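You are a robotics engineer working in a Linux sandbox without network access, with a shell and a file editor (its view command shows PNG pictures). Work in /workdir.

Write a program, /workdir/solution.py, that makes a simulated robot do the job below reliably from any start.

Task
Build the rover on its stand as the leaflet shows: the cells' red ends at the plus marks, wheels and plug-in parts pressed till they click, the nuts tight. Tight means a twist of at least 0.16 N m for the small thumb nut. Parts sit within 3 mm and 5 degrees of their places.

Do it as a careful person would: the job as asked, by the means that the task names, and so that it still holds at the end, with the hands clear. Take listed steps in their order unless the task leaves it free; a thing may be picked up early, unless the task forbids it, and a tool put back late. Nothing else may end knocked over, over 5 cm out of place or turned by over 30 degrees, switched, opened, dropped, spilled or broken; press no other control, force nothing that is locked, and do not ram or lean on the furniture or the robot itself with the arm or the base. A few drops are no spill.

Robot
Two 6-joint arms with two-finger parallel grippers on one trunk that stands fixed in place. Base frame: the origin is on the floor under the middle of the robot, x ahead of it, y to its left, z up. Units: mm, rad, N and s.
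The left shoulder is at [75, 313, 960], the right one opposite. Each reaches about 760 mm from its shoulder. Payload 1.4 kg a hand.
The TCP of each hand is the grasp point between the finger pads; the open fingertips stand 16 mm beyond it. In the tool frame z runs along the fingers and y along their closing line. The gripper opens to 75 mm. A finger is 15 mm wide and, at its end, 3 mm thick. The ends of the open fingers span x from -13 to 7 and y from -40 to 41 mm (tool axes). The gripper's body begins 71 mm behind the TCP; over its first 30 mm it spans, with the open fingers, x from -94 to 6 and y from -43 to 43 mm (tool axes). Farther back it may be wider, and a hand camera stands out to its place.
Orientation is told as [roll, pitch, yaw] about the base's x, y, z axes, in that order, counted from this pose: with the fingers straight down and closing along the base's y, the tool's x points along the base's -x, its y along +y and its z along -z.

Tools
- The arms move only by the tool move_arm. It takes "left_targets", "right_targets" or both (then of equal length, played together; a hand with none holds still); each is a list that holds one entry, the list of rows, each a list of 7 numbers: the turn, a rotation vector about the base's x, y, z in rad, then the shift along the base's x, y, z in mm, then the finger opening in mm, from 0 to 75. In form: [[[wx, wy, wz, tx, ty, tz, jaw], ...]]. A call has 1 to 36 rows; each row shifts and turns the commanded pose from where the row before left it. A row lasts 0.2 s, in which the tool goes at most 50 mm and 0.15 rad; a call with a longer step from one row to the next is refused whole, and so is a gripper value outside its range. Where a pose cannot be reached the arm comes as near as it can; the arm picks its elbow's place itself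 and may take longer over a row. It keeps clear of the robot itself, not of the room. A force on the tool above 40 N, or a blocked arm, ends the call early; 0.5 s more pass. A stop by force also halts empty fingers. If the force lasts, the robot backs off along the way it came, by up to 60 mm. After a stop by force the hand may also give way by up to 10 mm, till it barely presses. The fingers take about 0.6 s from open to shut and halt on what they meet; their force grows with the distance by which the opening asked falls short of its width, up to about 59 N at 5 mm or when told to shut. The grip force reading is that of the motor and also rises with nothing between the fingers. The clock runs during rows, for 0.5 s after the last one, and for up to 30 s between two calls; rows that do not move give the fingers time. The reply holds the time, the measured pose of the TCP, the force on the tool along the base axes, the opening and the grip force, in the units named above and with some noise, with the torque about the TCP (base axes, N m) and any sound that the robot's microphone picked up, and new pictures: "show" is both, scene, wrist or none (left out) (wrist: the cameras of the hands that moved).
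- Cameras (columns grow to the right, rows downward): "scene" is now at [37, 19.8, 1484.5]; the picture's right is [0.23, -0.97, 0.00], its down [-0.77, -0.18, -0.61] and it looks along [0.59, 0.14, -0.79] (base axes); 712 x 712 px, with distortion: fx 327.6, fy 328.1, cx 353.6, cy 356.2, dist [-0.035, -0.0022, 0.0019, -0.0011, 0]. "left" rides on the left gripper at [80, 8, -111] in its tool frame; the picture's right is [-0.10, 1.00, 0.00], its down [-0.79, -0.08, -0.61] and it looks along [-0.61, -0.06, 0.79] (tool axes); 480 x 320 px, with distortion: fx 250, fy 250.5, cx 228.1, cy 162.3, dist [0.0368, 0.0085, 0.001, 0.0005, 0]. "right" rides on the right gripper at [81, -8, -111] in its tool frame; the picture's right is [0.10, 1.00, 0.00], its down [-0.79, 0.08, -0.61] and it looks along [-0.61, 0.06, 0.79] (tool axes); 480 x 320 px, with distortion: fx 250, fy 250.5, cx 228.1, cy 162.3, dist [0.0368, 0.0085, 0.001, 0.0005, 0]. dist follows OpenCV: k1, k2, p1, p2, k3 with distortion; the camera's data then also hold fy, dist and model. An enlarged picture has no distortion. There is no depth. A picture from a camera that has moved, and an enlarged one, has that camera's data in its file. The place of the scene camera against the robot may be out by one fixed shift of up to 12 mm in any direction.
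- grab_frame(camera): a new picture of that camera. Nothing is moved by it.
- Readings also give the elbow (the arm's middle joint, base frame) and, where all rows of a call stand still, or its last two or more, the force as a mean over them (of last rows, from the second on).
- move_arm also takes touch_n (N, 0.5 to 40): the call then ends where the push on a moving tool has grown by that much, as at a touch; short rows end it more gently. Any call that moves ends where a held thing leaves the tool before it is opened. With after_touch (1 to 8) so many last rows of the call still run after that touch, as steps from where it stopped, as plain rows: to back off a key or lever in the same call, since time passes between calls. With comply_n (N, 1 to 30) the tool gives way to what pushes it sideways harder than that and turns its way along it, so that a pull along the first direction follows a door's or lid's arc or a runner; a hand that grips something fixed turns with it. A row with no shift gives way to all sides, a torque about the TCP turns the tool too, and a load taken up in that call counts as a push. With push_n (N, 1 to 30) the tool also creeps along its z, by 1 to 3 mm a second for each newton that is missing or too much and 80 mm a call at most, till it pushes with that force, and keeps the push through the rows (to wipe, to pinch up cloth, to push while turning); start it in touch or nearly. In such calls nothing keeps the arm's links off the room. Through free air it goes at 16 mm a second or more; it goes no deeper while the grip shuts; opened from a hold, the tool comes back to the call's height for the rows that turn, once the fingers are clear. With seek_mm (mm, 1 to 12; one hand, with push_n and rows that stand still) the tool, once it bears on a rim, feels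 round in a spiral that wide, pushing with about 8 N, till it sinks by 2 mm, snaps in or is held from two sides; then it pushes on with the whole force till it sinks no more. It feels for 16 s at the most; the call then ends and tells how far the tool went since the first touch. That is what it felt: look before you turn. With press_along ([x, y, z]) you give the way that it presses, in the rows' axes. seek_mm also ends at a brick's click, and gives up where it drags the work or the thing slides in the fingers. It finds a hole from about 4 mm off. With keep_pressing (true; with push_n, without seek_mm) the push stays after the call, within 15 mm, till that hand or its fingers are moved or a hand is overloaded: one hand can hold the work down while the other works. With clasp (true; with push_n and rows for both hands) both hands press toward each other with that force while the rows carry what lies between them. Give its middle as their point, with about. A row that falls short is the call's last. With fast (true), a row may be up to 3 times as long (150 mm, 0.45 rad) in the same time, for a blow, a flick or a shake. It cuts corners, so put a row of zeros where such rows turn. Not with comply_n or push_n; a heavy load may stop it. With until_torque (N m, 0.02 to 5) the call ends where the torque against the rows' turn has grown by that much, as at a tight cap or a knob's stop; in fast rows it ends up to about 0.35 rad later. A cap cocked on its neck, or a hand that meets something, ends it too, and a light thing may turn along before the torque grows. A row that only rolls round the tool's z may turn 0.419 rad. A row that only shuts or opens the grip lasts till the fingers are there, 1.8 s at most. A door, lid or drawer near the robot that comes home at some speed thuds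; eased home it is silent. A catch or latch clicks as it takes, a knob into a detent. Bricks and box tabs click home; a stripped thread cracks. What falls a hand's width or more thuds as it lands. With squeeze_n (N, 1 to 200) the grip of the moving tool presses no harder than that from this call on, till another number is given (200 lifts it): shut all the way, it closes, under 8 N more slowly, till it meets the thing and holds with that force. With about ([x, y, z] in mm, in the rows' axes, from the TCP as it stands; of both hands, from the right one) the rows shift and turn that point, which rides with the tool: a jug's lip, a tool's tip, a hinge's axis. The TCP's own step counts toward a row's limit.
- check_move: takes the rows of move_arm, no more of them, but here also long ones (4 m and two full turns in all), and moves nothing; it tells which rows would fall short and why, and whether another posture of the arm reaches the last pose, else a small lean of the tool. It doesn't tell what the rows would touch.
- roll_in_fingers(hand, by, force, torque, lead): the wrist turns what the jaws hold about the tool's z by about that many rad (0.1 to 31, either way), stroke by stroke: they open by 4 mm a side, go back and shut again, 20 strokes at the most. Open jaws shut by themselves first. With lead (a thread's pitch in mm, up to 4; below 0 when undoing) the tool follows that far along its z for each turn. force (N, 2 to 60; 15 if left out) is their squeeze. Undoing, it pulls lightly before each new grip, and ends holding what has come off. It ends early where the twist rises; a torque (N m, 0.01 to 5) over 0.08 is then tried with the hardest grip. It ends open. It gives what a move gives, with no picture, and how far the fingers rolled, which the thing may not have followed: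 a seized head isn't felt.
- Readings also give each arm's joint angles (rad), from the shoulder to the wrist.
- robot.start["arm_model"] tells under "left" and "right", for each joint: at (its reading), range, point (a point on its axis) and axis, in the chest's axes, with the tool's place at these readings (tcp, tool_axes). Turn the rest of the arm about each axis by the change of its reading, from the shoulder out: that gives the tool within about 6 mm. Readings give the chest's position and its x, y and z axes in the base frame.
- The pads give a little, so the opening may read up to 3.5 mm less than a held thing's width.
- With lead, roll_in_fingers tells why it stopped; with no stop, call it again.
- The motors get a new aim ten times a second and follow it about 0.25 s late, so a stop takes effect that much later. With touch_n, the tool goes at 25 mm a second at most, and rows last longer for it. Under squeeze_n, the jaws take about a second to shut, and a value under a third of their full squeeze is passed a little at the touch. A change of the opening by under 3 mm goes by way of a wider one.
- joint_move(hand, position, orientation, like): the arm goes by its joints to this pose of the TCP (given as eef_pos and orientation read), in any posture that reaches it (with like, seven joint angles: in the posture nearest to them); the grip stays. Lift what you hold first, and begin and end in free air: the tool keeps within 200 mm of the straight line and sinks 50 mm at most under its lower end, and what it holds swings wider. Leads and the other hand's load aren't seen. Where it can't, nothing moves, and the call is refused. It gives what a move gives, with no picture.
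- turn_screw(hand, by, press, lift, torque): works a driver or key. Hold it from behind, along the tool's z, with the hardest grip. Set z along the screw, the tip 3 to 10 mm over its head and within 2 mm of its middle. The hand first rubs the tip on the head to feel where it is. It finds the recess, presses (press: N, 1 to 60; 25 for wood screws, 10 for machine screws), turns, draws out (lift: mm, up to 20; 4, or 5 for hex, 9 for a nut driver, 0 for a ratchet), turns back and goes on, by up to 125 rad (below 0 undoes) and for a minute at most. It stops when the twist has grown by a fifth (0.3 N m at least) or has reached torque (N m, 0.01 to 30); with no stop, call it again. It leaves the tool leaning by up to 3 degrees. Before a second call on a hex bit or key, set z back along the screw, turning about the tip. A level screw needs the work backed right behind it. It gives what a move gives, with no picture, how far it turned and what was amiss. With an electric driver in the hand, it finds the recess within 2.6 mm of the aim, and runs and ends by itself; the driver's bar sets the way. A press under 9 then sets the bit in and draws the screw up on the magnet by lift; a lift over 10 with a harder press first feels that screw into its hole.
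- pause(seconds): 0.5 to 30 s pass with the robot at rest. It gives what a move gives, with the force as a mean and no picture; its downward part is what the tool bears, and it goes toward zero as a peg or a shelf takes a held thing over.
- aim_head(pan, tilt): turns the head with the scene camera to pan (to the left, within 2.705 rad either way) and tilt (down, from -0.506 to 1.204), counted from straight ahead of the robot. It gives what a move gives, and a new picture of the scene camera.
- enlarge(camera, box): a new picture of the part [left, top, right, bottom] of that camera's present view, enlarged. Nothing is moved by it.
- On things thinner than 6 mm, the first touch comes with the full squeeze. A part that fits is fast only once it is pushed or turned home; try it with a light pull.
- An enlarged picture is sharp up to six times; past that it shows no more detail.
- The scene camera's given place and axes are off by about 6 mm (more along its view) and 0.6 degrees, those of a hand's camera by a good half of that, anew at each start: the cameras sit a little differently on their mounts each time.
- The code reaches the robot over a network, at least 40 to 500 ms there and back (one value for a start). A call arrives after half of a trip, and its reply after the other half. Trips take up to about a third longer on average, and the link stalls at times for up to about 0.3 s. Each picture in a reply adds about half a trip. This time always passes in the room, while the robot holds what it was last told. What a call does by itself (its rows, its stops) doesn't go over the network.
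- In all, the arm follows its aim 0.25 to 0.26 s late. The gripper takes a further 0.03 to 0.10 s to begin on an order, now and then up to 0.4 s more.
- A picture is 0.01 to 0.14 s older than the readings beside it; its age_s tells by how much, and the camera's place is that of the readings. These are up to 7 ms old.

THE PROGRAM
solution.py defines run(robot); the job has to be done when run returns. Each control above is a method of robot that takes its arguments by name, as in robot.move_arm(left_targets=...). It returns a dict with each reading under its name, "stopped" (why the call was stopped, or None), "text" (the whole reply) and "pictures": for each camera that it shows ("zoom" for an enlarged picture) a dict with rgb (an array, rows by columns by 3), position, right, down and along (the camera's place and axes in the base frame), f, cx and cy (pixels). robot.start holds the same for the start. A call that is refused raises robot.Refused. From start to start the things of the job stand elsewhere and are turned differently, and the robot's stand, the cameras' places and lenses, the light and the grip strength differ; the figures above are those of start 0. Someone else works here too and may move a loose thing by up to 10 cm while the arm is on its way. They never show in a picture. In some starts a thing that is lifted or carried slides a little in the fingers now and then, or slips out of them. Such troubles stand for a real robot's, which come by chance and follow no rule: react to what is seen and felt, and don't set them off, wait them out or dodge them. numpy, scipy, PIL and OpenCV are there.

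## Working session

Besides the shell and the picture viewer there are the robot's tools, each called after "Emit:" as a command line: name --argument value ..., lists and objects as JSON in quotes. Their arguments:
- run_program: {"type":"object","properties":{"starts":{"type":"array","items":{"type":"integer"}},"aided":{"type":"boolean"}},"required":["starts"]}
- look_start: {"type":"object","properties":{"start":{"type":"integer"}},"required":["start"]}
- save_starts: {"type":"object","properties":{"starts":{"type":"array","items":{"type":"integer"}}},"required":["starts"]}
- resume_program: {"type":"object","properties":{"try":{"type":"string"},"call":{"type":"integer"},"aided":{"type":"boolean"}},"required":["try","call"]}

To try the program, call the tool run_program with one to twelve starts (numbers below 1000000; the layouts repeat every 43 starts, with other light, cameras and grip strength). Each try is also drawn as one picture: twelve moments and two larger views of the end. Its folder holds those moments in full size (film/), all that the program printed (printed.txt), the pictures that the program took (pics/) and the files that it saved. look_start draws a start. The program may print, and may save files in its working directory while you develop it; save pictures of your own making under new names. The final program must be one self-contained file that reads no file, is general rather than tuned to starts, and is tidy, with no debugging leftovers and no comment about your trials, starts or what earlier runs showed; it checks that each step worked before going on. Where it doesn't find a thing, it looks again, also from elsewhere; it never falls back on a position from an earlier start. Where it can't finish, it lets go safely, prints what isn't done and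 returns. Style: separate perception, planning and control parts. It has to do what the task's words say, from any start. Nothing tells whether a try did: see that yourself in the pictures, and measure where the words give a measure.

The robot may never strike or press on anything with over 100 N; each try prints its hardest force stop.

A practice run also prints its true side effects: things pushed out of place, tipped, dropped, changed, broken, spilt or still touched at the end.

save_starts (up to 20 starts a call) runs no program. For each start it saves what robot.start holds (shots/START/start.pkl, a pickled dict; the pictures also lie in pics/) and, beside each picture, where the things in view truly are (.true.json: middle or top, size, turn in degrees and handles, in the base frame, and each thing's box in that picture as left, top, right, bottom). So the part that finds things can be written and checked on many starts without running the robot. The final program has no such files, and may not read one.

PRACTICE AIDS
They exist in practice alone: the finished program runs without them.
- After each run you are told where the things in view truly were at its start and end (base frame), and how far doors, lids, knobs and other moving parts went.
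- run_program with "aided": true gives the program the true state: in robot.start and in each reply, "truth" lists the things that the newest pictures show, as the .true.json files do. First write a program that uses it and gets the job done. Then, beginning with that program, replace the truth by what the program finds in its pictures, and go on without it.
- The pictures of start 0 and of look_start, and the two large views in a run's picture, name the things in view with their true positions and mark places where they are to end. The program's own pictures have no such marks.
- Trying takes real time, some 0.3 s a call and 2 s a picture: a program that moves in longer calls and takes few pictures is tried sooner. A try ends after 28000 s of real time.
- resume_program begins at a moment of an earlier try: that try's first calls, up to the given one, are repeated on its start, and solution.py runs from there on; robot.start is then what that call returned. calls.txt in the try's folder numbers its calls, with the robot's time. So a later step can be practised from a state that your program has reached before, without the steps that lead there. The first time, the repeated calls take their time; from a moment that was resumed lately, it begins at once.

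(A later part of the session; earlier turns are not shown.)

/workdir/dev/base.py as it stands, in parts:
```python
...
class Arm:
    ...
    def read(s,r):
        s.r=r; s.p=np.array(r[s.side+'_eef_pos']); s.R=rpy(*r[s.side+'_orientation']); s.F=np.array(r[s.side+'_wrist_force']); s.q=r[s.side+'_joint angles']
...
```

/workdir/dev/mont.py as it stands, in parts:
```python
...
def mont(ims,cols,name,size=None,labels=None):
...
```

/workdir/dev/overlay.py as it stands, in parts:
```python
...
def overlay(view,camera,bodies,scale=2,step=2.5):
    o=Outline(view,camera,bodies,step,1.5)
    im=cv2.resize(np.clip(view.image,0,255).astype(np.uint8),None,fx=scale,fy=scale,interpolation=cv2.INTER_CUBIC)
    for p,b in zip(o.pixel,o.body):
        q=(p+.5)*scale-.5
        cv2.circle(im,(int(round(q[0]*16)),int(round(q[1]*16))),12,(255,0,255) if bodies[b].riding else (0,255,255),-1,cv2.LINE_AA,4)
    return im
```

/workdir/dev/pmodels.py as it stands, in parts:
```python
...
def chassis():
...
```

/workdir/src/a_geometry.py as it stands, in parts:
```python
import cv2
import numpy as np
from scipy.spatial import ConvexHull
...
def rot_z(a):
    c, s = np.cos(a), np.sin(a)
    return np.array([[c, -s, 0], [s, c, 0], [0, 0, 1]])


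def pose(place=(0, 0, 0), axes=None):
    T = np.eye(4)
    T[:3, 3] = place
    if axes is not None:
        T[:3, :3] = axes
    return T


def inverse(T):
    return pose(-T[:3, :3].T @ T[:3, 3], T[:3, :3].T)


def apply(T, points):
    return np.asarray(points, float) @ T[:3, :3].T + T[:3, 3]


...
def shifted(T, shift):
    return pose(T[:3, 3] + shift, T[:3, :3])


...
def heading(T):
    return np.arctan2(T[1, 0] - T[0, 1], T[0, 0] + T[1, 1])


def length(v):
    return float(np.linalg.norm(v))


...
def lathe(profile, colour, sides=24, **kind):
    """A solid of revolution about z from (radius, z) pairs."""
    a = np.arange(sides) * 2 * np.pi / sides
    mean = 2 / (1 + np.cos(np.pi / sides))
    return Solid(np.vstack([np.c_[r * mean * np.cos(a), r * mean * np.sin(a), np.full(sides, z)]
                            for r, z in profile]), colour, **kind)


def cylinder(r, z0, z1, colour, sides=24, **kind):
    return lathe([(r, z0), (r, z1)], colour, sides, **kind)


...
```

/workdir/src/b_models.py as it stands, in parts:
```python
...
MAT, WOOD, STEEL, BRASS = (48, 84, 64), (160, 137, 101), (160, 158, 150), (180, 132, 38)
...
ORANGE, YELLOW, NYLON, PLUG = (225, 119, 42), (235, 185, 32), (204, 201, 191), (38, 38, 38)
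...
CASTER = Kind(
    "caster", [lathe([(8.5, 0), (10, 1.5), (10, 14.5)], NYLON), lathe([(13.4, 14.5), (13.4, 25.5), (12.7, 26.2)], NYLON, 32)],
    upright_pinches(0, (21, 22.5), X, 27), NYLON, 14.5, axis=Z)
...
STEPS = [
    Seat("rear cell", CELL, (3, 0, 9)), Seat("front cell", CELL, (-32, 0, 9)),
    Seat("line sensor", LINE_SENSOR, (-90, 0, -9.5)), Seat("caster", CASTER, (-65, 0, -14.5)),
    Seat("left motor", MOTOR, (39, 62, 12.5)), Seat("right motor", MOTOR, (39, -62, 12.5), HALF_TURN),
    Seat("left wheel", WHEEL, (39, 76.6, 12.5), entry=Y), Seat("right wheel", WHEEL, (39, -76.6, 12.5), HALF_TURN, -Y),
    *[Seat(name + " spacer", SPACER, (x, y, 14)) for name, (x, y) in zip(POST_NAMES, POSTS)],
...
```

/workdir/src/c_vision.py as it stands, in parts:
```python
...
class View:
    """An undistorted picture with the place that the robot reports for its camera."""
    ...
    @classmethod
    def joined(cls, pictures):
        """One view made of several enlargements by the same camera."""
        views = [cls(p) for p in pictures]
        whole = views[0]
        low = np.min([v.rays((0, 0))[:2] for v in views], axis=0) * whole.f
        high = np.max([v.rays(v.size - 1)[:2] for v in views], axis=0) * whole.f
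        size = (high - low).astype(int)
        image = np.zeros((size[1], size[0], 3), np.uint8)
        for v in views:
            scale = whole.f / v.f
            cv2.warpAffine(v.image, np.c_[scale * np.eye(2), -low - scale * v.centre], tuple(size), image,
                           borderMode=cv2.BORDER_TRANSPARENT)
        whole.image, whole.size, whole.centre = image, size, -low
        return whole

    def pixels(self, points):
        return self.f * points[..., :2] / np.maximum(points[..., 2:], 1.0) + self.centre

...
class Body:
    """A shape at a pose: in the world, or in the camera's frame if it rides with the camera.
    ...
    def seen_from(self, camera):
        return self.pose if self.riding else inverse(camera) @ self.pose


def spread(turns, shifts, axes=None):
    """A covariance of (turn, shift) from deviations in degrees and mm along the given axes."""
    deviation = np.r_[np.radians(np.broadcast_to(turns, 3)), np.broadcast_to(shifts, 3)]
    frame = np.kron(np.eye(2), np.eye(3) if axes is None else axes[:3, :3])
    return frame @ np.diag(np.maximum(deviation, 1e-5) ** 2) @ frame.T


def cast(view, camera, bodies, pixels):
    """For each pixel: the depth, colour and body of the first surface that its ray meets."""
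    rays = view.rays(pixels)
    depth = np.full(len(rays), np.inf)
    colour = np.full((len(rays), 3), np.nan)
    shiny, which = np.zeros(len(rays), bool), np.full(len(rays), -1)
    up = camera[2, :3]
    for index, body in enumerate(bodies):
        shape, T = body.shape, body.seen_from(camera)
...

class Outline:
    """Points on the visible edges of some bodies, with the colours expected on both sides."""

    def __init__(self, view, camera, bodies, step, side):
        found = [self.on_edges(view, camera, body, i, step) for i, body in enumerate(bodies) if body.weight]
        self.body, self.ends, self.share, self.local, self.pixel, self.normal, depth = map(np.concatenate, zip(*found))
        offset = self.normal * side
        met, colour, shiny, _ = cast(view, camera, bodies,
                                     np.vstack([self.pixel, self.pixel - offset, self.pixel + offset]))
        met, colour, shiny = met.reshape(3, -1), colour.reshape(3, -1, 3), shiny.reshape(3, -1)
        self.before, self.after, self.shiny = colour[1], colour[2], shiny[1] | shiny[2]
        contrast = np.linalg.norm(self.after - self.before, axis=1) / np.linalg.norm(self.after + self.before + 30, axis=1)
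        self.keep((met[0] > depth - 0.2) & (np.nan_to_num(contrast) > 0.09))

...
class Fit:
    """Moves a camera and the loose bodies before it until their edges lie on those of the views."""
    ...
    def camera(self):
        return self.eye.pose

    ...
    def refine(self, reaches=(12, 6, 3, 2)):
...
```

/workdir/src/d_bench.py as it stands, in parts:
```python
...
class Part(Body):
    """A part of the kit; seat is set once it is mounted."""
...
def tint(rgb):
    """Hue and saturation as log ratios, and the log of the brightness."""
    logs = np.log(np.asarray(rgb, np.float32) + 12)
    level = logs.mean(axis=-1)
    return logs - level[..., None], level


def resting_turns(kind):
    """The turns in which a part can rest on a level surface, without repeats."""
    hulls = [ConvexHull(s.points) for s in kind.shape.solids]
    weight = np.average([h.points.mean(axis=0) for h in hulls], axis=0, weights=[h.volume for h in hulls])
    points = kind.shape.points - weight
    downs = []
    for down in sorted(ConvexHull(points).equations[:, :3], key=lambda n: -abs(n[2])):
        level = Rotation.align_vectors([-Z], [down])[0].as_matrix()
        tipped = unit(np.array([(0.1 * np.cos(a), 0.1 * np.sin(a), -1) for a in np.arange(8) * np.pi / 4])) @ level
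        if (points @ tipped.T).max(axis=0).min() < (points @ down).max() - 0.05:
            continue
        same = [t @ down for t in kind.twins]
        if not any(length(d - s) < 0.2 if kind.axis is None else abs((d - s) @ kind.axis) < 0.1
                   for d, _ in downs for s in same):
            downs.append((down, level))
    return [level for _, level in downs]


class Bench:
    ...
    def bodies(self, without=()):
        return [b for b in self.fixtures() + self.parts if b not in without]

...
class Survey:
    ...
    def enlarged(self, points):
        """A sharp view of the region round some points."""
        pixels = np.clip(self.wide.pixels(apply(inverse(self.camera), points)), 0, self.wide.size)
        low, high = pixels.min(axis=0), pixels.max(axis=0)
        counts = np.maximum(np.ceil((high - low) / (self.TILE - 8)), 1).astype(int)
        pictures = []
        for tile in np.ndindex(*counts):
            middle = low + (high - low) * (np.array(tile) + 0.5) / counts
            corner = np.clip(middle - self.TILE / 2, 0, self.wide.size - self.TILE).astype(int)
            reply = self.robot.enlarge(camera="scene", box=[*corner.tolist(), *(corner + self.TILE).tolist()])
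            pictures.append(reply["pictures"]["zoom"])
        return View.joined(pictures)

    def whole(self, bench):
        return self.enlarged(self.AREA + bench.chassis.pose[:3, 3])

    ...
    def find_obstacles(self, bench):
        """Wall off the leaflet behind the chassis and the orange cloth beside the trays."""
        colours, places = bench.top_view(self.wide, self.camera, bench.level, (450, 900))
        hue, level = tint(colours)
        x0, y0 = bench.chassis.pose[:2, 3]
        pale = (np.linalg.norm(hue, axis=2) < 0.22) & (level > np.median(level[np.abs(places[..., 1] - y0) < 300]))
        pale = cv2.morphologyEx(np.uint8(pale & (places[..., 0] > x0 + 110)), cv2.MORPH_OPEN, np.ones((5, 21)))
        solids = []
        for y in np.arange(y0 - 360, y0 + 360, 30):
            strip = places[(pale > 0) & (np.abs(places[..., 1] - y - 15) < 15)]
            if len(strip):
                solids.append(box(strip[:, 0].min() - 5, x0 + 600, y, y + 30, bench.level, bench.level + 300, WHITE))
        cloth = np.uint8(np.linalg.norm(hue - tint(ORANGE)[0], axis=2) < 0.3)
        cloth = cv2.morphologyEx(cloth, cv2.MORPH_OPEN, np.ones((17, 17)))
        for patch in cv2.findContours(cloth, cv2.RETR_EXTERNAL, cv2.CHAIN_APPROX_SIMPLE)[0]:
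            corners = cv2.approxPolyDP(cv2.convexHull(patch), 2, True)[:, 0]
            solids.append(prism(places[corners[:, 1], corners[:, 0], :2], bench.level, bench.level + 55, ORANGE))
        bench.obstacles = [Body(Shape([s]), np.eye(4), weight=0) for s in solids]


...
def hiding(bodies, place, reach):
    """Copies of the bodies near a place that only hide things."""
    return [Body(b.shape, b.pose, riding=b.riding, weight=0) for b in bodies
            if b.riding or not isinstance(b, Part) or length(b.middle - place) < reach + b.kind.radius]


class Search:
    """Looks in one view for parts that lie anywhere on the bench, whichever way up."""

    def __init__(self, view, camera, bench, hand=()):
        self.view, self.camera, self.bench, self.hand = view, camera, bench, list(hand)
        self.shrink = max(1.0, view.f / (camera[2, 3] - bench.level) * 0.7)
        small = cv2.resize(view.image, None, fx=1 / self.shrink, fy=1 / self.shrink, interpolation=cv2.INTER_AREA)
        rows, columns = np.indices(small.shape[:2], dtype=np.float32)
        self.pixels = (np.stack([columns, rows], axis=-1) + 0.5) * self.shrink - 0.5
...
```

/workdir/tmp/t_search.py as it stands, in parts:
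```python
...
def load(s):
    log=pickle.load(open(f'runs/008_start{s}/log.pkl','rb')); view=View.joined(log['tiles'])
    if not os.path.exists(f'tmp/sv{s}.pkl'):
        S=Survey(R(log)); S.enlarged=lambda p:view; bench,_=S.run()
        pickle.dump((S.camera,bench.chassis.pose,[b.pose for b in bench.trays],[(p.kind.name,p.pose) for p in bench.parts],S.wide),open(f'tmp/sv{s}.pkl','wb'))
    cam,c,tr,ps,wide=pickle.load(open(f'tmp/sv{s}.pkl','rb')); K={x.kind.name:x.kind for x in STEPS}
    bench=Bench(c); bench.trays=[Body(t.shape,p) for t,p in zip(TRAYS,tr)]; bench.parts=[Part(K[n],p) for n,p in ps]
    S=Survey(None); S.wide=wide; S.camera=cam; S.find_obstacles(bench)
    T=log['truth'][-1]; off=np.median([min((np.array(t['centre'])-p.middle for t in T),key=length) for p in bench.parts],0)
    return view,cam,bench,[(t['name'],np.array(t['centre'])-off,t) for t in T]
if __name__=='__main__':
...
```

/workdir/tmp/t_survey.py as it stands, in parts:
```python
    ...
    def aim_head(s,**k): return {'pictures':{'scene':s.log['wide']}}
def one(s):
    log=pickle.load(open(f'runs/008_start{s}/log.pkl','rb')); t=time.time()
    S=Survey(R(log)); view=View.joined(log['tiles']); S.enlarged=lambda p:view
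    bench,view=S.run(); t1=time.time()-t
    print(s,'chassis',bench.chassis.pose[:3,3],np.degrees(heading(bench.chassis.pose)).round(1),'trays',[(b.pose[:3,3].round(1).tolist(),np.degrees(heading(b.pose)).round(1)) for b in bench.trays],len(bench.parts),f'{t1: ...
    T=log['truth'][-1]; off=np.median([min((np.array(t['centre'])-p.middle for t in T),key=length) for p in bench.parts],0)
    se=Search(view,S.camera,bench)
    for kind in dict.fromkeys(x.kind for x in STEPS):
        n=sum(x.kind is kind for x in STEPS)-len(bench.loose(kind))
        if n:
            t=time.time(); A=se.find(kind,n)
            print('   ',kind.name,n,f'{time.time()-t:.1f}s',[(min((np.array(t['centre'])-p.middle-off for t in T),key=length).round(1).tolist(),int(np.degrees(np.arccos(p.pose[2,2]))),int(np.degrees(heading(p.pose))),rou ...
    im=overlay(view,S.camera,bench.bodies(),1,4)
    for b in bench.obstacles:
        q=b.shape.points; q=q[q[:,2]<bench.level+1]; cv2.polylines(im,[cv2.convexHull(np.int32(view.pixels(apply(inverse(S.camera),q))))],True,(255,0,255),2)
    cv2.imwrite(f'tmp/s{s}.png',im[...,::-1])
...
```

View /workdir/tmp/a.png

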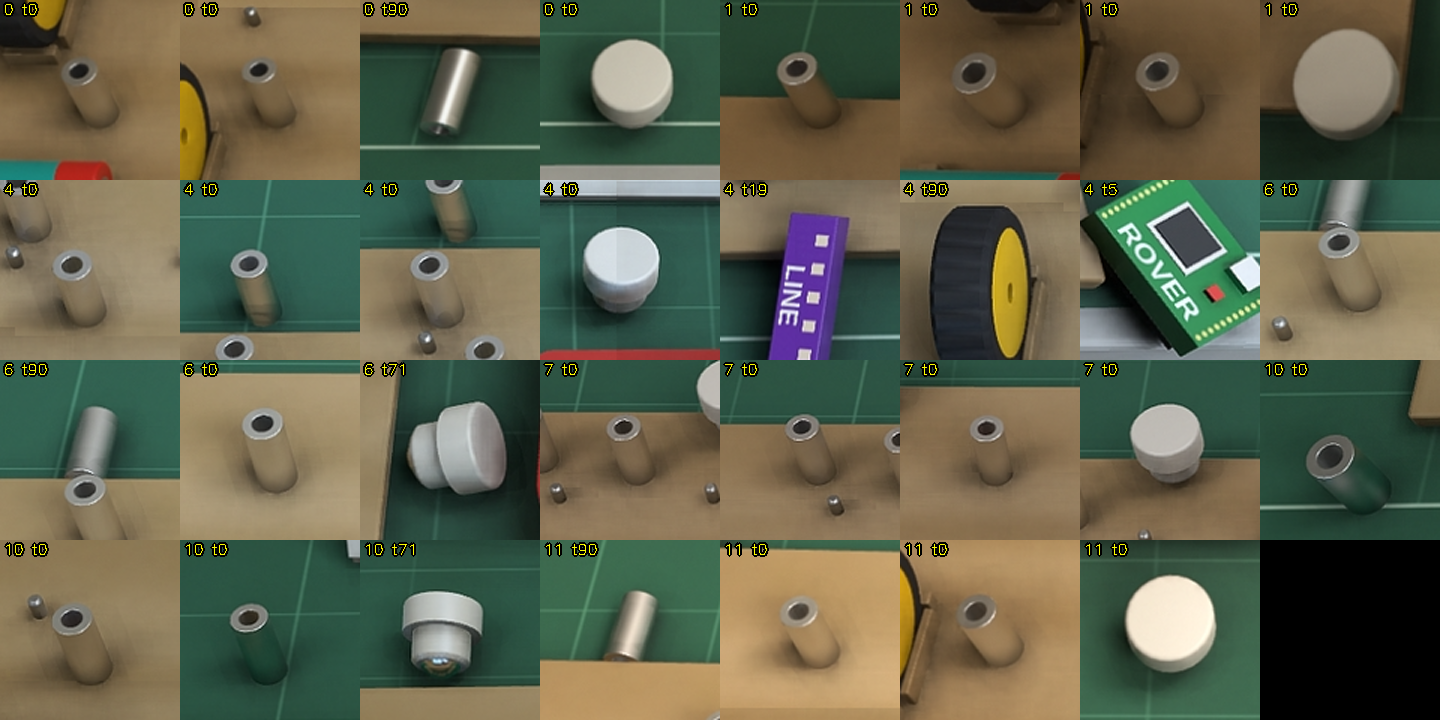

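View /workdir/tmp/b.png

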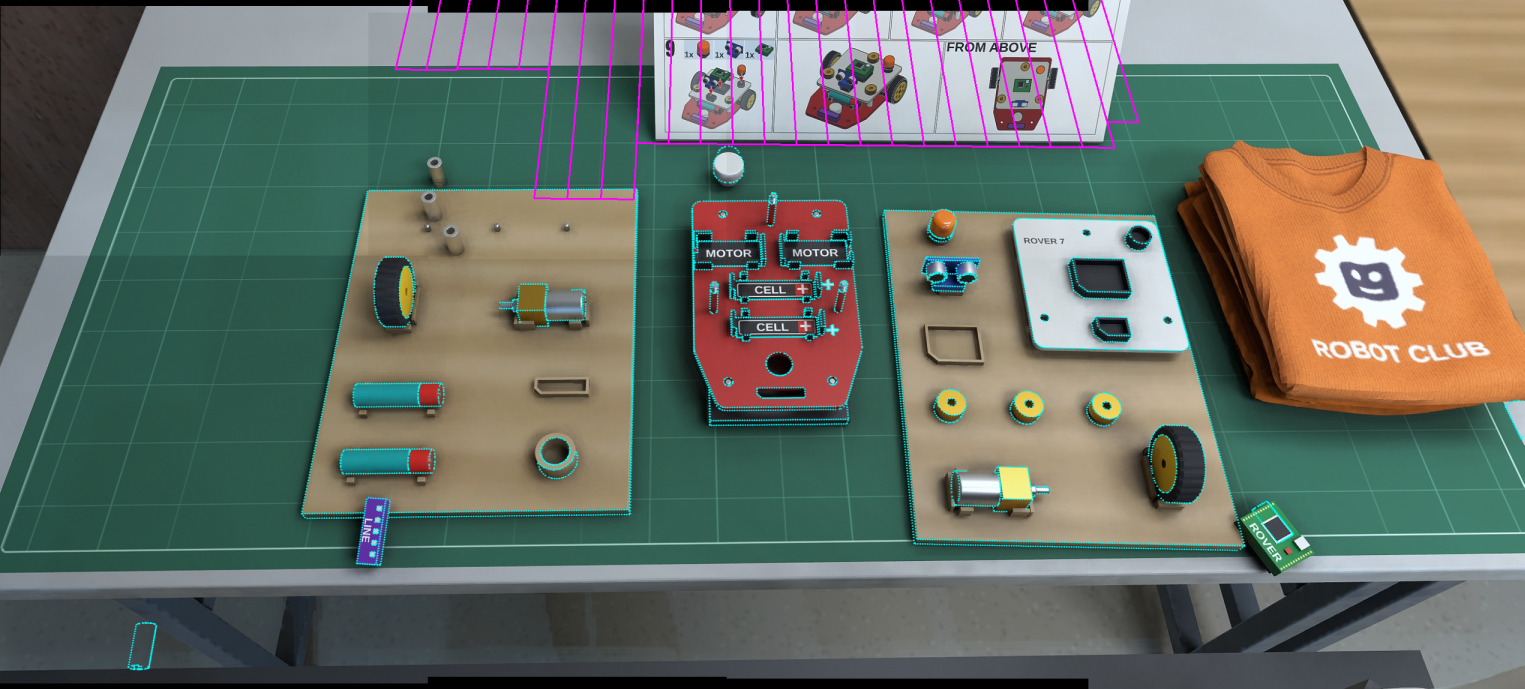

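```bash
cd /workdir; python3 - <<'E'
s=open('src/d_bench.py').read()
i=s.index('class Search:')
s=s[:i]+'''def resemblance(hue, level, colour, darker=0.3):
    """From 0 to 1: how like a colour each pixel is; shade may make it darker."""
    wanted_hue, wanted_level = tint(colour)
    off_hue = np.sum((hue - wanted_hue) ** 2, axis=-1) / (0.13 + 0.17 * np.linalg.norm(wanted_hue, axis=-1)) ** 2
    off_level = np.maximum(np.maximum(level - wanted_level - 0.3, wanted_level - darker - level), 0) / 0.25
    return np.exp(-(off_hue + off_level ** 2) / 2)


class Search:
    """Looks in one view for parts that lie anywhere on the bench, whichever way up."""

    def __init__(self, view, camera, bench, hand=()):
        self.view, self.camera, self.bench, self.hand = view, camera, bench, list(hand)
        self.shrink = max(1.0, view.f / (camera[2, 3] - bench.level) * 0.8)
        small = cv2.resize(view.image, None, fx=1 / self.shrink, fy=1 / self.shrink, interpolation=cv2.INTER_AREA)
        self.size = np.array(small.shape[1::-1])
        expected, known = self.painted()
        small = small / self.light(small, expected, known)
        self.hue, self.level = tint(small)
        mat, wood = (self.surface(small, colour) for colour in (MAT, WOOD))
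        on_mat = cv2.morphologyEx(np.uint8(mat > 0.6), cv2.MORPH_OPEN, np.ones((7, 7))) | np.all(expected == WOOD, axis=2)
        inside = np.zeros(known.shape, np.uint8)
        if on_mat.any():
            cv2.fillConvexPoly(inside, cv2.convexHull(cv2.findNonZero(on_mat)), 1)
        things = resemblance(self.hue, self.level, expected, 0.8) * np.any(expected != MAT, axis=2) * np.any(expected != WOOD, axis=2)
        self.explained = np.max([mat, wood, cv2.dilate(np.float32(things), np.ones((3, 3))), known, 1 - inside], axis=0)

    def painted(self):
        """A rough picture of the known things, and the pixels of which nothing can be expected."""
        expected, known = np.full((*self.size[::-1], 3), MAT, np.uint8), np.zeros(self.size[::-1], np.uint8)
        for body in self.bench.bodies([self.bench.mat]) + self.bench.obstacles + self.hand:
            for solid in body.shape.solids:
                points = apply(body.seen_from(self.camera), solid.points)
                if points[:, 2].min() > 5:
                    outline = cv2.convexHull(np.int32(np.round(self.view.pixels(points) / self.shrink)))
                    if solid.shiny or not body.weight or isinstance(body, Part):
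                        cv2.fillConvexPoly(known, outline, 1)
                    elif not solid.plain:
                        cv2.fillConvexPoly(expected, outline, solid.colour)
        return expected, cv2.dilate(known, np.ones((5, 5)))

    @staticmethod
    def light(small, expected, known):
        """The picture's brightness and cast, from the trays or else the mat."""
        for colour in (WOOD, MAT):
            seen = small[np.all(expected == colour, axis=2) & (known == 0)]
            seen = seen[np.linalg.norm(tint(seen)[0] - tint(colour)[0], axis=1) < 0.35]
            if len(seen) > 2000:
                return np.maximum(np.median(seen, axis=0) / colour, 0.2).astype(np.float32)
        return np.ones(3, np.float32)

    def surface(self, small, colour):
        near = np.linalg.norm(self.hue - tint(colour)[0], axis=2) < 0.25
        return resemblance(self.hue, self.level, np.median(small[near], axis=0) if near.sum() > 2000 else colour, 0.8)

    def ray(self, cell):
        return self.camera[:3, :3] @ self.view.rays((np.asarray(cell) + 0.5) * self.shrink - 0.5)

    def met(self, cell, height):
        """Where the ray through a cell of the small picture reaches a height."""
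        ray = self.ray(cell)
        return self.camera[:3, 3] + ray * (height - self.camera[2, 3]) / min(ray[2], -0.05)

    def cell_of(self, points):
        return (self.view.pixels(apply(inverse(self.camera), points)) + 0.5) / self.shrink - 0.5

    def spots(self, kind):
        """Cells at which the part's colour shows and no known thing accounts for it."""
        odd = np.float32(np.maximum(resemblance(self.hue, self.level, kind.mark, 0.6) - self.explained, 0))
        odd = cv2.morphologyEx(odd, cv2.MORPH_OPEN, np.ones((2, 2)))
        scale = self.view.f / length(self.met(self.size / 2, self.bench.level) - self.camera[:3, 3]) / self.shrink
        size = max(0.3 * kind.radius * scale, 2)
        score = cv2.GaussianBlur(odd, (0, 0), size) - cv2.GaussianBlur(odd, (0, 0), 3 * size)
        for _ in range(8):
            cell = np.unravel_index(score.argmax(), score.shape)[::-1]
            if score[cell[::-1]] < 0.03:
                return
            yield cell
            cv2.circle(score, tuple(map(int, cell)), int(3 * size), 0, -1)

    def evidence(self, kind, at, reach):
        """How much better a part explains the colours than what is known: in all, for each cell, and at which shift."""
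        corners = self.cell_of(apply(at, kind.shape.points))
        low, high = np.floor(corners.min(axis=0)).astype(int), np.ceil(corners.max(axis=0)).astype(int) + 1
        if np.any(high - low > self.size) or np.any(high < 0) or np.any(low > self.size):
            return 0.0, 0.0, np.zeros(2)
        cells = np.stack(np.meshgrid(np.arange(low[0], high[0]), np.arange(low[1], high[1])), axis=-1)
        faces = first_faces(self.view, inverse(self.camera) @ at, kind.shape, (cells.reshape(-1, 2) + 0.5) * self.shrink - 0.5)
        mirrors_floor = kind.shape.shiny & (kind.shape.planes[:, :3] @ at[2, :3] < 0.3)
        solids = np.where((faces < 0) | mirrors_floor[faces], -1, kind.shape.owner[faces]).reshape(cells.shape[:2])
        rows, columns = (np.clip(np.arange(a - reach, b + reach), 0, n - 1) for a, b, n in zip(low[::-1], high[::-1], self.size[::-1]))
        window = np.ix_(rows, columns)
        hue, level, explained = self.hue[window], self.level[window], self.explained[window]
        total = np.zeros((2 * reach + 1,) * 2, np.float32)
        for k in np.unique(solids[solids >= 0]):
            gain = resemblance(hue, level, kind.shape.solids[k].colour, 0.6) - explained
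            total += cv2.matchTemplate(np.float32(gain), np.float32(solids == k), cv2.TM_CCORR)
        best = np.unravel_index(total.argmax(), total.shape)
        return total[best], total[best] / max((solids >= 0).sum(), 1), np.array(best[::-1]) - reach

    def guesses(self, kind, cell):
        """Resting poses at a spot, the likeliest first."""
        floor = self.bench.floors(self.met(cell, self.bench.level + 15), 0)[0]
        rated = []
        for rest in resting_turns(kind):
            heights = (kind.shape.points - kind.middle) @ rest[2]
            middle = self.met(cell, floor + 0.8 * np.ptp(heights))
            middle[2] = floor - heights.min()
            reach = int((0.5 * kind.radius + 2) * self.view.f / length(middle - self.camera[:3, 3]) / self.shrink)
            upright = kind.axis is not None and abs(rest[2] @ kind.axis) > 0.99
            for yaw in [0] if upright else np.radians(np.arange(0, 360, 15)):
                axes = rot_z(yaw) @ rest
                total, _, shift = self.evidence(kind, pose(middle - axes @ kind.middle, axes), reach)
                rated.append((total, pose(self.met(self.cell_of(middle) + shift, middle[2]) - axes @ kind.middle, axes)))
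        rated.sort(key=lambda r: -r[0])
        return [at for total, at in rated[:6] if total > max(0.7 * rated[0][0], 10)]

    def settled(self, kind, at):
        """The guess fitted on each surface near it: its merit, the evidence for it, and its pose."""
        eye, middle = self.camera[:3, 3], apply(at, kind.middle)
        bottom = apply(at, kind.shape.points)[:, 2].min()
        others = hiding(self.bench.bodies(), middle, 60) + self.hand
        floors = self.bench.floors(middle, kind.radius)
        for floor in floors:
            start = shifted(at, (middle - eye) * (floor - bottom) / (middle - eye)[2])
            body = Body(kind.shape, start, spread((8, 8, 10), (4, 4, 1.5)) if len(floors) > 1 else spread((2, 2, 10), (4, 4, 0.5)))
            Fit([self.view], self.camera, None, [body] + others).refine((8, 4, 3, 2))
            total, each, _ = self.evidence(kind, body.pose, 0)
            gap = abs(apply(body.pose, kind.shape.points)[:, 2].min() - floor)
            yield body.support * body.count / (body.count + 10) + each - 0.03 * gap, total, body.pose

    def find(self, kind, wanted):
        """Add to the bench as many parts of a kind as are wanted and can be made out."""
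        found = []
        for cell in self.spots(kind):
            fits = [f for at in self.guesses(kind, cell) for f in self.settled(kind, at)]
            if fits:
                found.append(max(fits, key=lambda f: f[0] * max(f[1], 0) ** 0.5))
            if sum(f[0] > 1.0 for f in found) >= wanted:
                break
        added = []
        for merit, _, at in sorted(found, key=lambda f: -f[0]):
            part = Part(kind, at)
            apart = all(length(part.middle - p.middle) > 0.6 * min(kind.radius, p.kind.radius) for p in self.bench.parts)
            if merit > 0.6 and apart and len(added) < wanted:
                part.support = merit
                added.append(part)
                self.bench.parts.append(part)
        return added
'''
s=s.replace("def resting_turns(kind):","@functools.cache\ndef resting_turns(kind):")
s=s.replace("        return View.joined(pictures)","        return View.joined(pictures, self.wide)")
s=s.replace('''        hue, level = tint(colours)
        x0, y0 = bench.chassis.pose[:2, 3]
        pale = (np.linalg.norm(hue, axis=2) < 0.22) & (level > np.median(level[np.abs(places[..., 1] - y0) < 300]))
''','''        if bench.trays:
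            wood = np.vstack([apply(b.pose, b.shape.solids[0].points[4:] * 0.8) for b in bench.trays])
            colours = colours * WOOD / np.median(self.wide.colours(self.wide.pixels(apply(inverse(self.camera), wood))[None], 1.2)[0], axis=0)
        hue, level = tint(colours)
        x0, y0 = bench.chassis.pose[:2, 3]
        pale = (np.linalg.norm(hue, axis=2) < 0.17) & (level > tint(WOOD)[1] - 0.3)
''')
open('src/d_bench.py','w').write(s)

s=open('src/a_geometry.py').read()
s=s.replace("import cv2\n","import functools\n\nimport cv2\n",1)
open('src/a_geometry.py','w').write(s)

s=open('src/c_vision.py').read()
s=s.replace('''    def joined(cls, pictures):
        """One view made of several enlargements by the same camera."""''','''    def joined(cls, pictures, wide):
        """One view made of several enlargements of a wide view, all brought to its exposure."""''')
s=s.replace('''            scale = whole.f / v.f
            cv2.warpAffine(v.image, np.c_''','''            scale = whole.f / v.f
            grid = np.stack(np.meshgrid(*(np.linspace(20, n - 20, 30) for n in v.size)), axis=-1)
            gain = np.median((wide.colours(wide.pixels(v.rays(grid)), 1.2) + 1) / (v.colours(grid, 6.0) + 1), axis=(0, 1))
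            cv2.warpAffine(cv2.transform(v.image, np.diag(gain)), np.c_''')
old=s[s.index("def cast("):s.index("class Outline:")]
new='''def entries(rays, normals, offsets):
    """Where rays from the origin enter a convex solid, infinite for those that miss it, and by which face."""
    slope = rays @ normals.T + 1e-12
    reach = offsets / slope
    entry = np.where(slope < 0, reach, -np.inf)
    face = entry.argmax(axis=1)
    entry = entry[np.arange(len(rays)), face]
    return np.where((entry < np.where(slope > 0, reach, np.inf).min(axis=1)) & (entry > 0), entry, np.inf), face


def first_faces(view, T, shape, pixels, depth=None):
    """For each pixel the face of a shape that its ray meets first and before depth, or -1; lowers depth."""
    depth = np.full(len(pixels), np.inf) if depth is None else depth
    rays, faces = view.rays(pixels), np.full(len(pixels), -1)
    points = apply(T, shape.points)
    corners = view.pixels(points)
    starts = [a for a, _ in shape.point_ranges]
    low, high = np.minimum.reduceat(corners, starts), np.maximum.reduceat(corners, starts)
    behind = np.minimum.reduceat(points[:, 2], starts) < 1
    low[behind], high[behind] = -np.inf, np.inf
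    normals = shape.planes[:, :3] @ T[:3, :3].T
    offsets = normals @ T[:3, 3] - shape.planes[:, 3]
    u, v = pixels.T
    for k in np.flatnonzero(np.all((high >= pixels.min(axis=0)) & (low <= pixels.max(axis=0)), axis=1)):
        near = np.flatnonzero((u >= low[k, 0]) & (u <= high[k, 0]) & (v >= low[k, 1]) & (v <= high[k, 1]))
        if len(near):
            a, b = shape.face_ranges[k]
            entry, face = entries(rays[near], normals[a:b], offsets[a:b])
            hit = entry < depth[near]
            depth[near[hit]], faces[near[hit]] = entry[hit], face[hit] + a
    return faces


def cast(view, camera, bodies, pixels):
    """For each pixel: the depth and colour of the first surface that its ray meets, and whether it shines."""
    depth, colour, shiny = np.full(len(pixels), np.inf), np.full((len(pixels), 3), np.nan), np.zeros(len(pixels), bool)
    for body in bodies if len(pixels) else ():
        shape, T = body.shape, body.seen_from(camera)
        faces = first_faces(view, T, shape, pixels, depth)
        hit = faces >= 0
        upward = shape.planes[faces[hit], :3] @ T[:3, :3].T @ camera[2, :3]
        colour[hit] = shape.colours[faces[hit]] * (0.62 + 0.38 * np.clip(upward, -0.3, 1))[:, None]
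        shiny[hit] = shape.shiny[faces[hit]]
    return depth, colour, shiny


'''
s=s.replace(old,new)
s=s.replace('''        met, colour, shiny, _ = cast(view, camera, bodies,
                                     np.vstack([self.pixel, self.pixel - offset, self.pixel + offset]))''','''        met, colour, shiny = cast(view, camera, bodies, np.vstack([self.pixel, self.pixel - offset, self.pixel + offset]))''')
open('src/c_vision.py','w').write(s)

s=open('src/b_models.py').read()
s=s.replace('''[lathe([(8.5, 0), (10, 1.5), (10, 14.5)], NYLON), lathe([(13.4, 14.5), (13.4, 25.5), (12.7, 26.2)], NYLON, 32)],''','''[lathe([(3, 0), (5.5, 1.7), (7.3, 4.5)], STEEL, 16, plain=True, shiny=True), cylinder(10, 4.5, 14.5, NYLON),
               lathe([(13.4, 14.5), (13.4, 25.5), (12.7, 26.2)], NYLON, 32)],''')
open('src/b_models.py','w').write(s)
for f in ('tmp/t_survey.py','tmp/t_search.py'):
    s=open(f).read().replace("View.joined(log['tiles'])","View.joined(log['tiles'],View(log['wide']))"); open(f,'w').write(s)
E
rm -f tmp/sv*.pkl; export OMP_NUM_THREADS=1; (python3 tmp/t_survey.py 0 1 4 > tmp/o1.txt 2>&1 & python3 tmp/t_survey.py 6 7 10 11 > tmp/o2.txt 2>&1; wait); cat tmp/o1.txt tmp/o2.txt | cut -c1-200 | sed 's/trays.*)\] //'
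```

```text
0 chassis [567.9  64.7 784.9] 0.1 14 4.8s
    caster 1 1.4s [([-0.4, 0.2, 0.4], 1, 0, 1.48)]
    spacer 3 2.3s [([11.2, 9.9, -7.6], 0, 0, 0.73)]
1 chassis [359.7  28.8 789.7] -0.1 13 7.1s
    line sensor 1 0.2s []
    caster 1 1.6s [([-0.4, -0.5, 0.2], 2, 0, 1.46)]
    spacer 3 5.8s [([49.0, -41.5, -1.7], 0, -1, 0.66), ([47.1, -53.8, 8.3], 0, 0, 0.64), ([49.2, -31.6, -1.7], 1, 0, 0.62)]
4 chassis [478.4 -64.9 777.6] 1.0 12 6.2s
    line sensor 1 3.2s [([7.3, 0.3, 5.1], 11, -91, 1.51)]
    caster 1 0.9s [([-2.3, -4.4, 0.9], 32, -119, 1.32)]
    spacer 3 2.3s [([7.7, -4.1, 0.4], 0, 1, 1.34), ([7.8, -3.3, 0.4], 0, 1, 1.32), ([7.3, -2.6, 0.4], 0, 3, 1.13)]
    control module 1 7.1s [([-3.3, 2.9, 1.7], 4, -63, 0.92)]
6 chassis [516.   21.7 779.7] -0.1 14 5.2s
    caster 1 1.4s [([-0.5, -0.5, 0.8], 73, -110, 1.19)]
    spacer 3 4.8s [([-0.2, -0.4, 0.4], 0, 6, 1.21), ([-0.4, -0.5, 0.4], 0, -3, 1.17), ([12.0, 4.5, -9.8], 86, -168, 0.81)]
7 chassis [520.1 -23.3 779.3] -0.0 13 6.3s
    caster 1 1.4s [([-14.1, -4.1, 10.7], 31, -107, 1.19)]
    spacer 3 2.8s [([6.7, 5.5, -0.5], 1, 0, 0.95), ([-2.5, 7.5, 8.3], 90, -47, 0.88), ([41.8, 56.2, 14.2], 5, 0, 0.71)]
    distance sensor 1 6.4s [([44.5, 71.0, 21.2], 0, 153, 1.33)]
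10 chassis [515.4 -14.9 777.7] 0.7 14 4.3s
    caster 1 0.9s [([3.4, -2.8, 0.3], 71, -23, 1.46)]
    spacer 3 1.1s [([6.9, 1.2, 0.4], 0, 9, 1.47), ([5.7, -1.7, 0.4], 0, -2, 1.37), ([6.1, -3.1, 0.4], 0, -1, 1.36)]
11 chassis [417.3  73.1 782.3] 0.1 14 4.1s
    caster 1 1.1s [([-4.5, -1.3, 0.9], 33, -100, 1.53)]
    spacer 3 2.1s [([0.5, 0.1, 0.4], 0, 0, 1.35), ([0.1, -0.5, 0.4], 0, -1, 1.21), ([7.8, 1.1, -0.6], 0, 0, 0.92)]
```

```bash
cd /workdir; sed -i 's/lathe(\[(3, 0), (5.5, 1.7), (7.3, 4.5)\]/lathe([(4, 0), (6, 2), (7.3, 4.5)]/' src/b_models.py; sed -i 's/(0.1 \* np.cos(a), 0.1 \* np.sin(a), -1)/(0.16 * np.cos(a), 0.16 * np.sin(a), -1)/' src/d_bench.py; cat > tmp/dbg.py <<'E'
import sys; sys.path[:0]=['dev','src','tmp']
from t_search import *
for k in dict.fromkeys(x.kind for x in STEPS): print(k.name,[r[2].round(1).tolist() for r in resting_turns(k)])
ims=[]
for s in (0,1,7):
    view,cam,bench,T=load(s); se=Search(view,cam,bench)
    r=resemblance(se.hue,se.level,STEEL,.6)
    for n,c,t in T:
        if n=='spacer':
            u,v=se.cell_of(c+[0,0,14]).round().astype(int); W=np.s_[v-14:v+15,u-14:u+15]
            col=np.clip(np.exp(se.hue+se.level[...,None])-12,0,255)[W].astype(np.uint8)
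            print(s,col[14,9],col[14,14],col[14,18],col[3,3],se.shrink)
            ims+=[col,np.uint8(np.dstack([r[W]]*3)*255),np.uint8(np.dstack([se.explained[W]]*3)*255)]
mont([cv2.resize(m,(145,145),interpolation=0) for m in ims],9,'tmp/a.png')
E
python3 tmp/dbg.py
```

```text
cell [[-0.1, 0.0, -1.0], [0.0, 1.0, 0.0], [-0.0, -1.0, 0.0]]
line sensor [[-0.0, 0.0, -1.0], [0.0, 0.0, 1.0], [0.0, 0.9, 0.5], [-0.0, -0.9, 0.5], [1.0, 0.0, 0.0], [-0.0, -1.0, 0.0], [-1.0, 0.0, 0.0], [0.0, 1.0, 0.0]]
caster [[0.0, 0.0, 1.0], [-0.0, 0.0, -1.0], [-0.9, -0.4, 0.3], [-0.3, 1.0, 0.0]]
motor [[0.0, 0.0, 1.0], [0.6, 0.2, 0.8], [-0.6, 0.2, 0.8], [0.0, 1.0, 0.0]]
wheel [[-0.1, 0.0, 1.0], [0.0, 1.0, 0.0], [0.0, -1.0, 0.0]]
spacer [[0.0, 0.0, 1.0], [-1.0, 0.1, -0.0]]
deck [[-0.0, 0.0, -1.0], [0.0, 0.0, 1.0]]
nut [[-0.0, 0.0, -1.0], [-0.9, 0.4, 0.0]]
beacon [[0.0, 0.0, 1.0], [-0.0, 0.0, -1.0], [0.3, 0.7, -0.7], [-0.9, 0.4, -0.0]]
distance sensor [[0.0, 0.0, 1.0], [0.1, 0.0, -1.0], [-0.0, -0.8, 0.6], [0.0, 0.8, 0.6], [0.2, -0.8, 0.5], [0.3, 0.8, 0.5], [0.4, -0.8, 0.4], [-1.0, 0.0, -0.1], [1.0, 0.0, -0.1]]
control module [[0.0, 0.0, 1.0], [0.0, -0.1, -1.0], [-0.9, 0.0, 0.5], [0.9, 0.0, 0.5], [1.0, 0.0, 0.0], [0.0, 1.0, 0.0], [-1.0, 0.0, 0.0], [-0.0, -1.0, 0.0]]
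0 [118 115 107] [30 30 32] [99 96 89] [34 31 30] 1.7070428438229552
0 [136 133 126] [30 30 31] [134 131 124] [162 139 103] 1.7070428438229552
0 [37 73 58] [60 70 60] [ 99 100  94] [26 41 31] 1.7070428438229552
1 [161 161 153] [51 49 48] [164 164 154] [ 51 101  77] 1.831830738737699
1 [105 106  99] [47 46 42] [136 135 129] [126 106  72] 1.831830738737699
1 [134 135 127] [49 50 50] [137 137 127] [110  92  62] 1.831830738737699
7 [158 157 149] [51 47 39] [162 161 151] [47 95 76] 1.703512568623021
7 [148 146 137] [45 44 43] [142 143 134] [51 99 79] 1.703512568623021
7 [163 163 153] [53 44 38] [164 164 156] [164 141 103] 1.703512568623021
```

View /workdir/tmp/a.png

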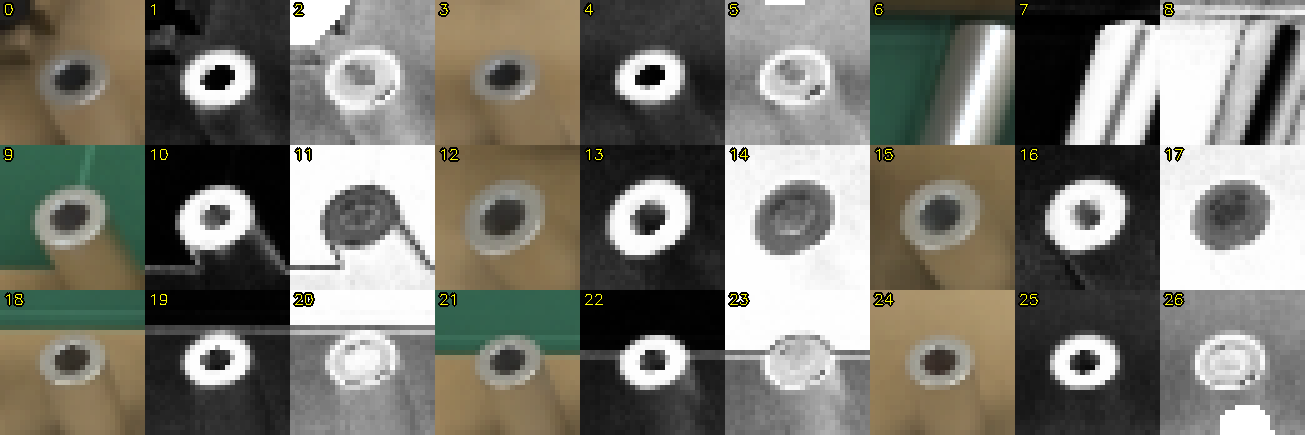

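```bash
cd /workdir; python3 - <<'E'
s=open('src/d_bench.py').read()
s=s.replace('''        mat, wood = (self.surface(small, colour) for colour in (MAT, WOOD))
''','''        green = np.linalg.norm(self.hue - tint(MAT)[0], axis=2) < 0.25
        mat = resemblance(self.hue, self.level, np.median(small[green], axis=0) if green.sum() > 2000 else MAT, 0.8)
        wood = resemblance(self.hue, self.level, WOOD, 0.8) ** 2
''')
i=s.index("    def surface("); j=s.index("    def ray(")
s=s[:i]+s[j:]
open('src/d_bench.py','w').write(s)
s=open('tmp/t_survey.py').read()
s=s.replace("""    T=log['truth'][-1]; off=np.median([min((np.array(t['centre'])-p.middle for t in T),key=length) for p in bench.parts],0)
""","""    T=log['truth'][-1]; M=register(T,bench); T=[dict(t,centre=apply(M,t['centre'])) for t in T]; off=0
""")
s=s.replace("def one(s):","""def register(T,bench):
    C=np.array([t['centre'] for t in T]); A=np.array([p.middle for p in bench.parts]); B=np.array([C[np.argmin(np.linalg.norm(C-a,axis=1))] for a in A])
    d=np.linalg.norm(B-A-np.median(B-A,0),axis=1); A,B=A[d<12],B[d<12]; a,b=A-A.mean(0),B-B.mean(0)
    R=rot_z(np.arctan2(np.sum(b[:,0]*a[:,1]-b[:,1]*a[:,0]),np.sum(b[:,:2]*a[:,:2]))); return pose(A.mean(0)-R@B.mean(0),R)
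def one(s):""")
s=s.replace("'trays',[(b.pose[:3,3].round(1).tolist(),np.degrees(heading(b.pose)).round(1)) for b in bench.trays],","")
open('tmp/t_survey.py','w').write(s)
E
export OMP_NUM_THREADS=1; (python3 tmp/t_survey.py 0 1 4 > tmp/o1.txt 2>&1 & python3 tmp/t_survey.py 6 7 10 11 > tmp/o2.txt 2>&1; wait); cat tmp/o1.txt tmp/o2.txt | cut -c1-200
```

```text
0 chassis [567.9  64.7 784.9] 0.1 14 3.8s
    caster 1 1.0s [([-0.4, 0.1, 0.2], 1, 1, 1.64)]
    spacer 3 3.5s [([0.7, -0.0, 0.2], 0, 0, 1.48), ([0.0, -0.8, 0.1], 90, -175, 1.1), ([-5.9, -3.0, 7.1], 90, 2, 0.84)]
1 chassis [359.7  28.8 789.7] -0.1 13 5.1s
    line sensor 1 0.2s []
    caster 1 1.3s [([-0.0, -0.2, 0.1], 2, 0, 1.63)]
    spacer 3 5.4s [([0.6, -0.5, -0.2], 0, 0, 1.64), ([0.5, -0.3, 0.2], 0, 3, 1.59), ([-1.7, -3.0, 17.1], 91, -75, 0.89)]
4 chassis [478.4 -64.9 777.6] 1.0 12 5.8s
    line sensor 1 3.5s [([-0.3, -1.3, 4.8], 11, -91, 1.52)]
    caster 1 0.8s [([-0.5, -0.4, 0.2], 0, -3, 1.49)]
    spacer 3 1.6s [([0.2, -0.4, 0.2], 0, 1, 1.59), ([0.3, -0.3, 0.2], 0, 1, 1.58), ([-4.7, -2.8, -2.8], 0, 1, 1.06)]
    control module 1 6.4s []
6 chassis [516.   21.7 779.7] -0.1 14 4.2s
    caster 1 0.9s [([-0.2, -0.2, 0.5], 73, -110, 1.54)]
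    spacer 3 1.8s [([0.2, -0.6, 0.1], 0, -3, 1.62), ([12.6, 4.4, -10.0], 86, -168, 1.18)]
7 chassis [520.1 -23.3 779.3] -0.0 13 5.6s
    caster 1 1.1s [([-17.5, -6.8, 10.0], 65, 179, 1.54)]
    spacer 3 1.9s [([1.7, -1.9, 7.2], 88, -88, 1.04), ([45.2, 85.2, 24.2], 0, 0, 1.01), ([39.3, 58.3, 14.2], 0, 1, 1.0)]
    distance sensor 1 3.8s [([44.2, 71.2, 21.1], 0, 153, 1.41)]
10 chassis [515.4 -14.9 777.7] 0.7 14 5.8s
    caster 1 0.8s [([-0.9, -0.4, 0.1], 71, -23, 1.55)]
    spacer 3 1.0s [([0.3, -0.6, 0.1], 0, 9, 1.64), ([0.3, -0.4, 0.1], 0, -2, 1.58), ([0.3, -0.5, 0.1], 0, -1, 1.55)]
11 chassis [417.3  73.1 782.3] 0.1 14 4.0s
    caster 1 0.8s [([-0.2, -0.1, 0.2], 0, -1, 1.63)]
    spacer 3 3.0s [([0.3, 0.0, 0.2], 0, 0, 1.56), ([-0.1, -0.6, 0.2], 0, -1, 1.42), ([-0.0, 0.6, 0.1], 89, -178, 0.94)]
```

```bash
cd /workdir; python3 - <<'E'
s=open('src/d_bench.py').read()
old=s[s.index("        rated = []\n        for rest in resting_turns(kind):"):s.index("    def settled(")]
new='''        rated = []
        for rest in resting_turns(kind):
            heights = (kind.shape.points - kind.middle) @ rest[2]
            middle = self.met(cell, floor + 0.8 * np.ptp(heights))
            middle[2] = floor - heights.min()
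            reach = int((0.5 * kind.radius + 2) * self.view.f / length(middle - self.camera[:3, 3]) / self.shrink)
            upright = kind.axis is not None and abs(rest[2] @ kind.axis) > 0.99
            turned = []
            for yaw in [0] if upright else np.radians(np.arange(0, 360, 15)):
                axes = rot_z(yaw) @ rest
                total, each, shift = self.evidence(kind, pose(middle - axes @ kind.middle, axes), reach)
                at = pose(self.met(self.cell_of(middle) + shift, middle[2]) - axes @ kind.middle, axes)
                turned.append((each * max(total, 0) ** 0.5, at))
            rated += [t for k, t in enumerate(turned) if t[0] >= max(turned[k - 1][0], turned[(k + 1) % len(turned)][0])]
        rated.sort(key=lambda r: -r[0])
        return [at for score, at in rated[:8] if score > max(0.4 * rated[0][0], 1.5)]

'''
s=s.replace(old,new)
s=s.replace("f[0] * max(f[1], 0) ** 0.5","f[0] * max(f[1], 0) ** 0.1")
open('src/d_bench.py','w').write(s)
s=open('tmp/t_search.py').read()
s=s.replace("off=np.median([min((np.array(t['centre'])-p.middle for t in T),key=length) for p in bench.parts],0)","M=register(T,bench)").replace("np.array(t['centre'])-off","apply(M,t['centre'])")
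open('tmp/t_search.py','w').write(s)
E
cat > tmp/dbg.py <<'E'
import sys; sys.path[:0]=['dev','src','tmp']
from t_search import *
ims=[];lab=[]
for s,kind in ((4,MODULE),(4,LINE_SENSOR),(7,CASTER),(7,RANGER),(7,SPACER),(6,SPACER)):
    view,cam,bench,T=load(s); se=Search(view,cam,bench)
    for k,cell in enumerate(se.spots(kind)):
        if k>=(5 if kind is SPACER else 1): break
        fits=sorted([f for at in se.guesses(kind,cell) for f in se.settled(kind,at)],key=lambda f:-f[0]*max(f[1],0)**.1)
        print(s,kind.name,cell,[(round(float(m),2),int(t),int(np.degrees(np.arccos(at[2,2])))) for m,t,at in fits[:5]])
        u,v=((np.array(cell)+.5)*se.shrink).astype(int); W=np.s_[max(v-70,0):v+70,u-70:u+70]
        ims.append((overlay(view,cam,[Body(kind.shape,fits[0][2]),bench.mat],1,4) if fits else view.image)[W]); lab.append(f'{s} {kind.name}')
        if k==0:
            ims.append(np.uint8(np.dstack([cv2.resize(se.explained,tuple(view.size))[W]]*3)*255)); lab.append('expl')
mont(ims,7,'tmp/a.png',(210,210),lab)
E
python3 tmp/dbg.py | sed 's/np.int64//g'
```

```text
4 control module ((1138), (463)) [(0.95, 471, 4), (0.86, 442, 5)]
4 line sensor ((338), (461)) [(1.52, 985, 11), (1.51, 974, 8), (1.34, 887, 1), (1.3, 897, 0), (1.26, 806, 58)]
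7 caster ((472), (181)) [(1.52, 546, 64), (1.48, 580, 0), (1.47, 556, 64), (1.44, 578, 1), (1.3, 535, 86)]
7 distance sensor ((1144), (454)) [(1.45, 925, 0), (1.35, 924, 1)]
7 spacer ((471), (180)) [(0.97, 96, 89), (0.93, 92, 89), (0.87, 94, 94), (0.86, 58, 1), (0.81, 90, 89)]
7 spacer ((1159), (445)) [(1.01, 70, 0)]
7 spacer ((1129), (433)) [(1.0, 66, 0), (0.9, 61, 6)]
7 spacer ((477), (193)) [(0.94, 92, 86), (0.89, 88, 91), (0.88, 98, 89), (0.87, 93, 90), (0.86, 97, 88)]
7 spacer ((390), (191)) [(1.6, 78, 0)]
6 spacer ((575), (276)) [(1.01, 144, 89), (0.95, 145, 90), (0.92, 76, 0), (0.84, 155, 90), (0.81, 155, 88)]
6 spacer ((403), (140)) [(1.04, 101, 86), (1.02, 106, 95), (1.11, 45, 3), (1.08, 49, 2), (1.0, 92, 90)]
6 spacer ((401), (154)) [(1.62, 75, 0), (1.16, 111, 84), (1.11, 107, 99), (1.0, 102, 91), (0.95, 103, 88)]
6 spacer ((585), (266)) [(1.09, 147, 89), (1.06, 145, 90), (0.96, 146, 89), (1.03, 74, 0), (0.95, 146, 90)]
6 spacer ((586), (285)) [(1.09, 147, 90), (1.07, 147, 90), (1.13, 77, 0), (0.89, 154, 90), (0.81, 154, 91)]
```

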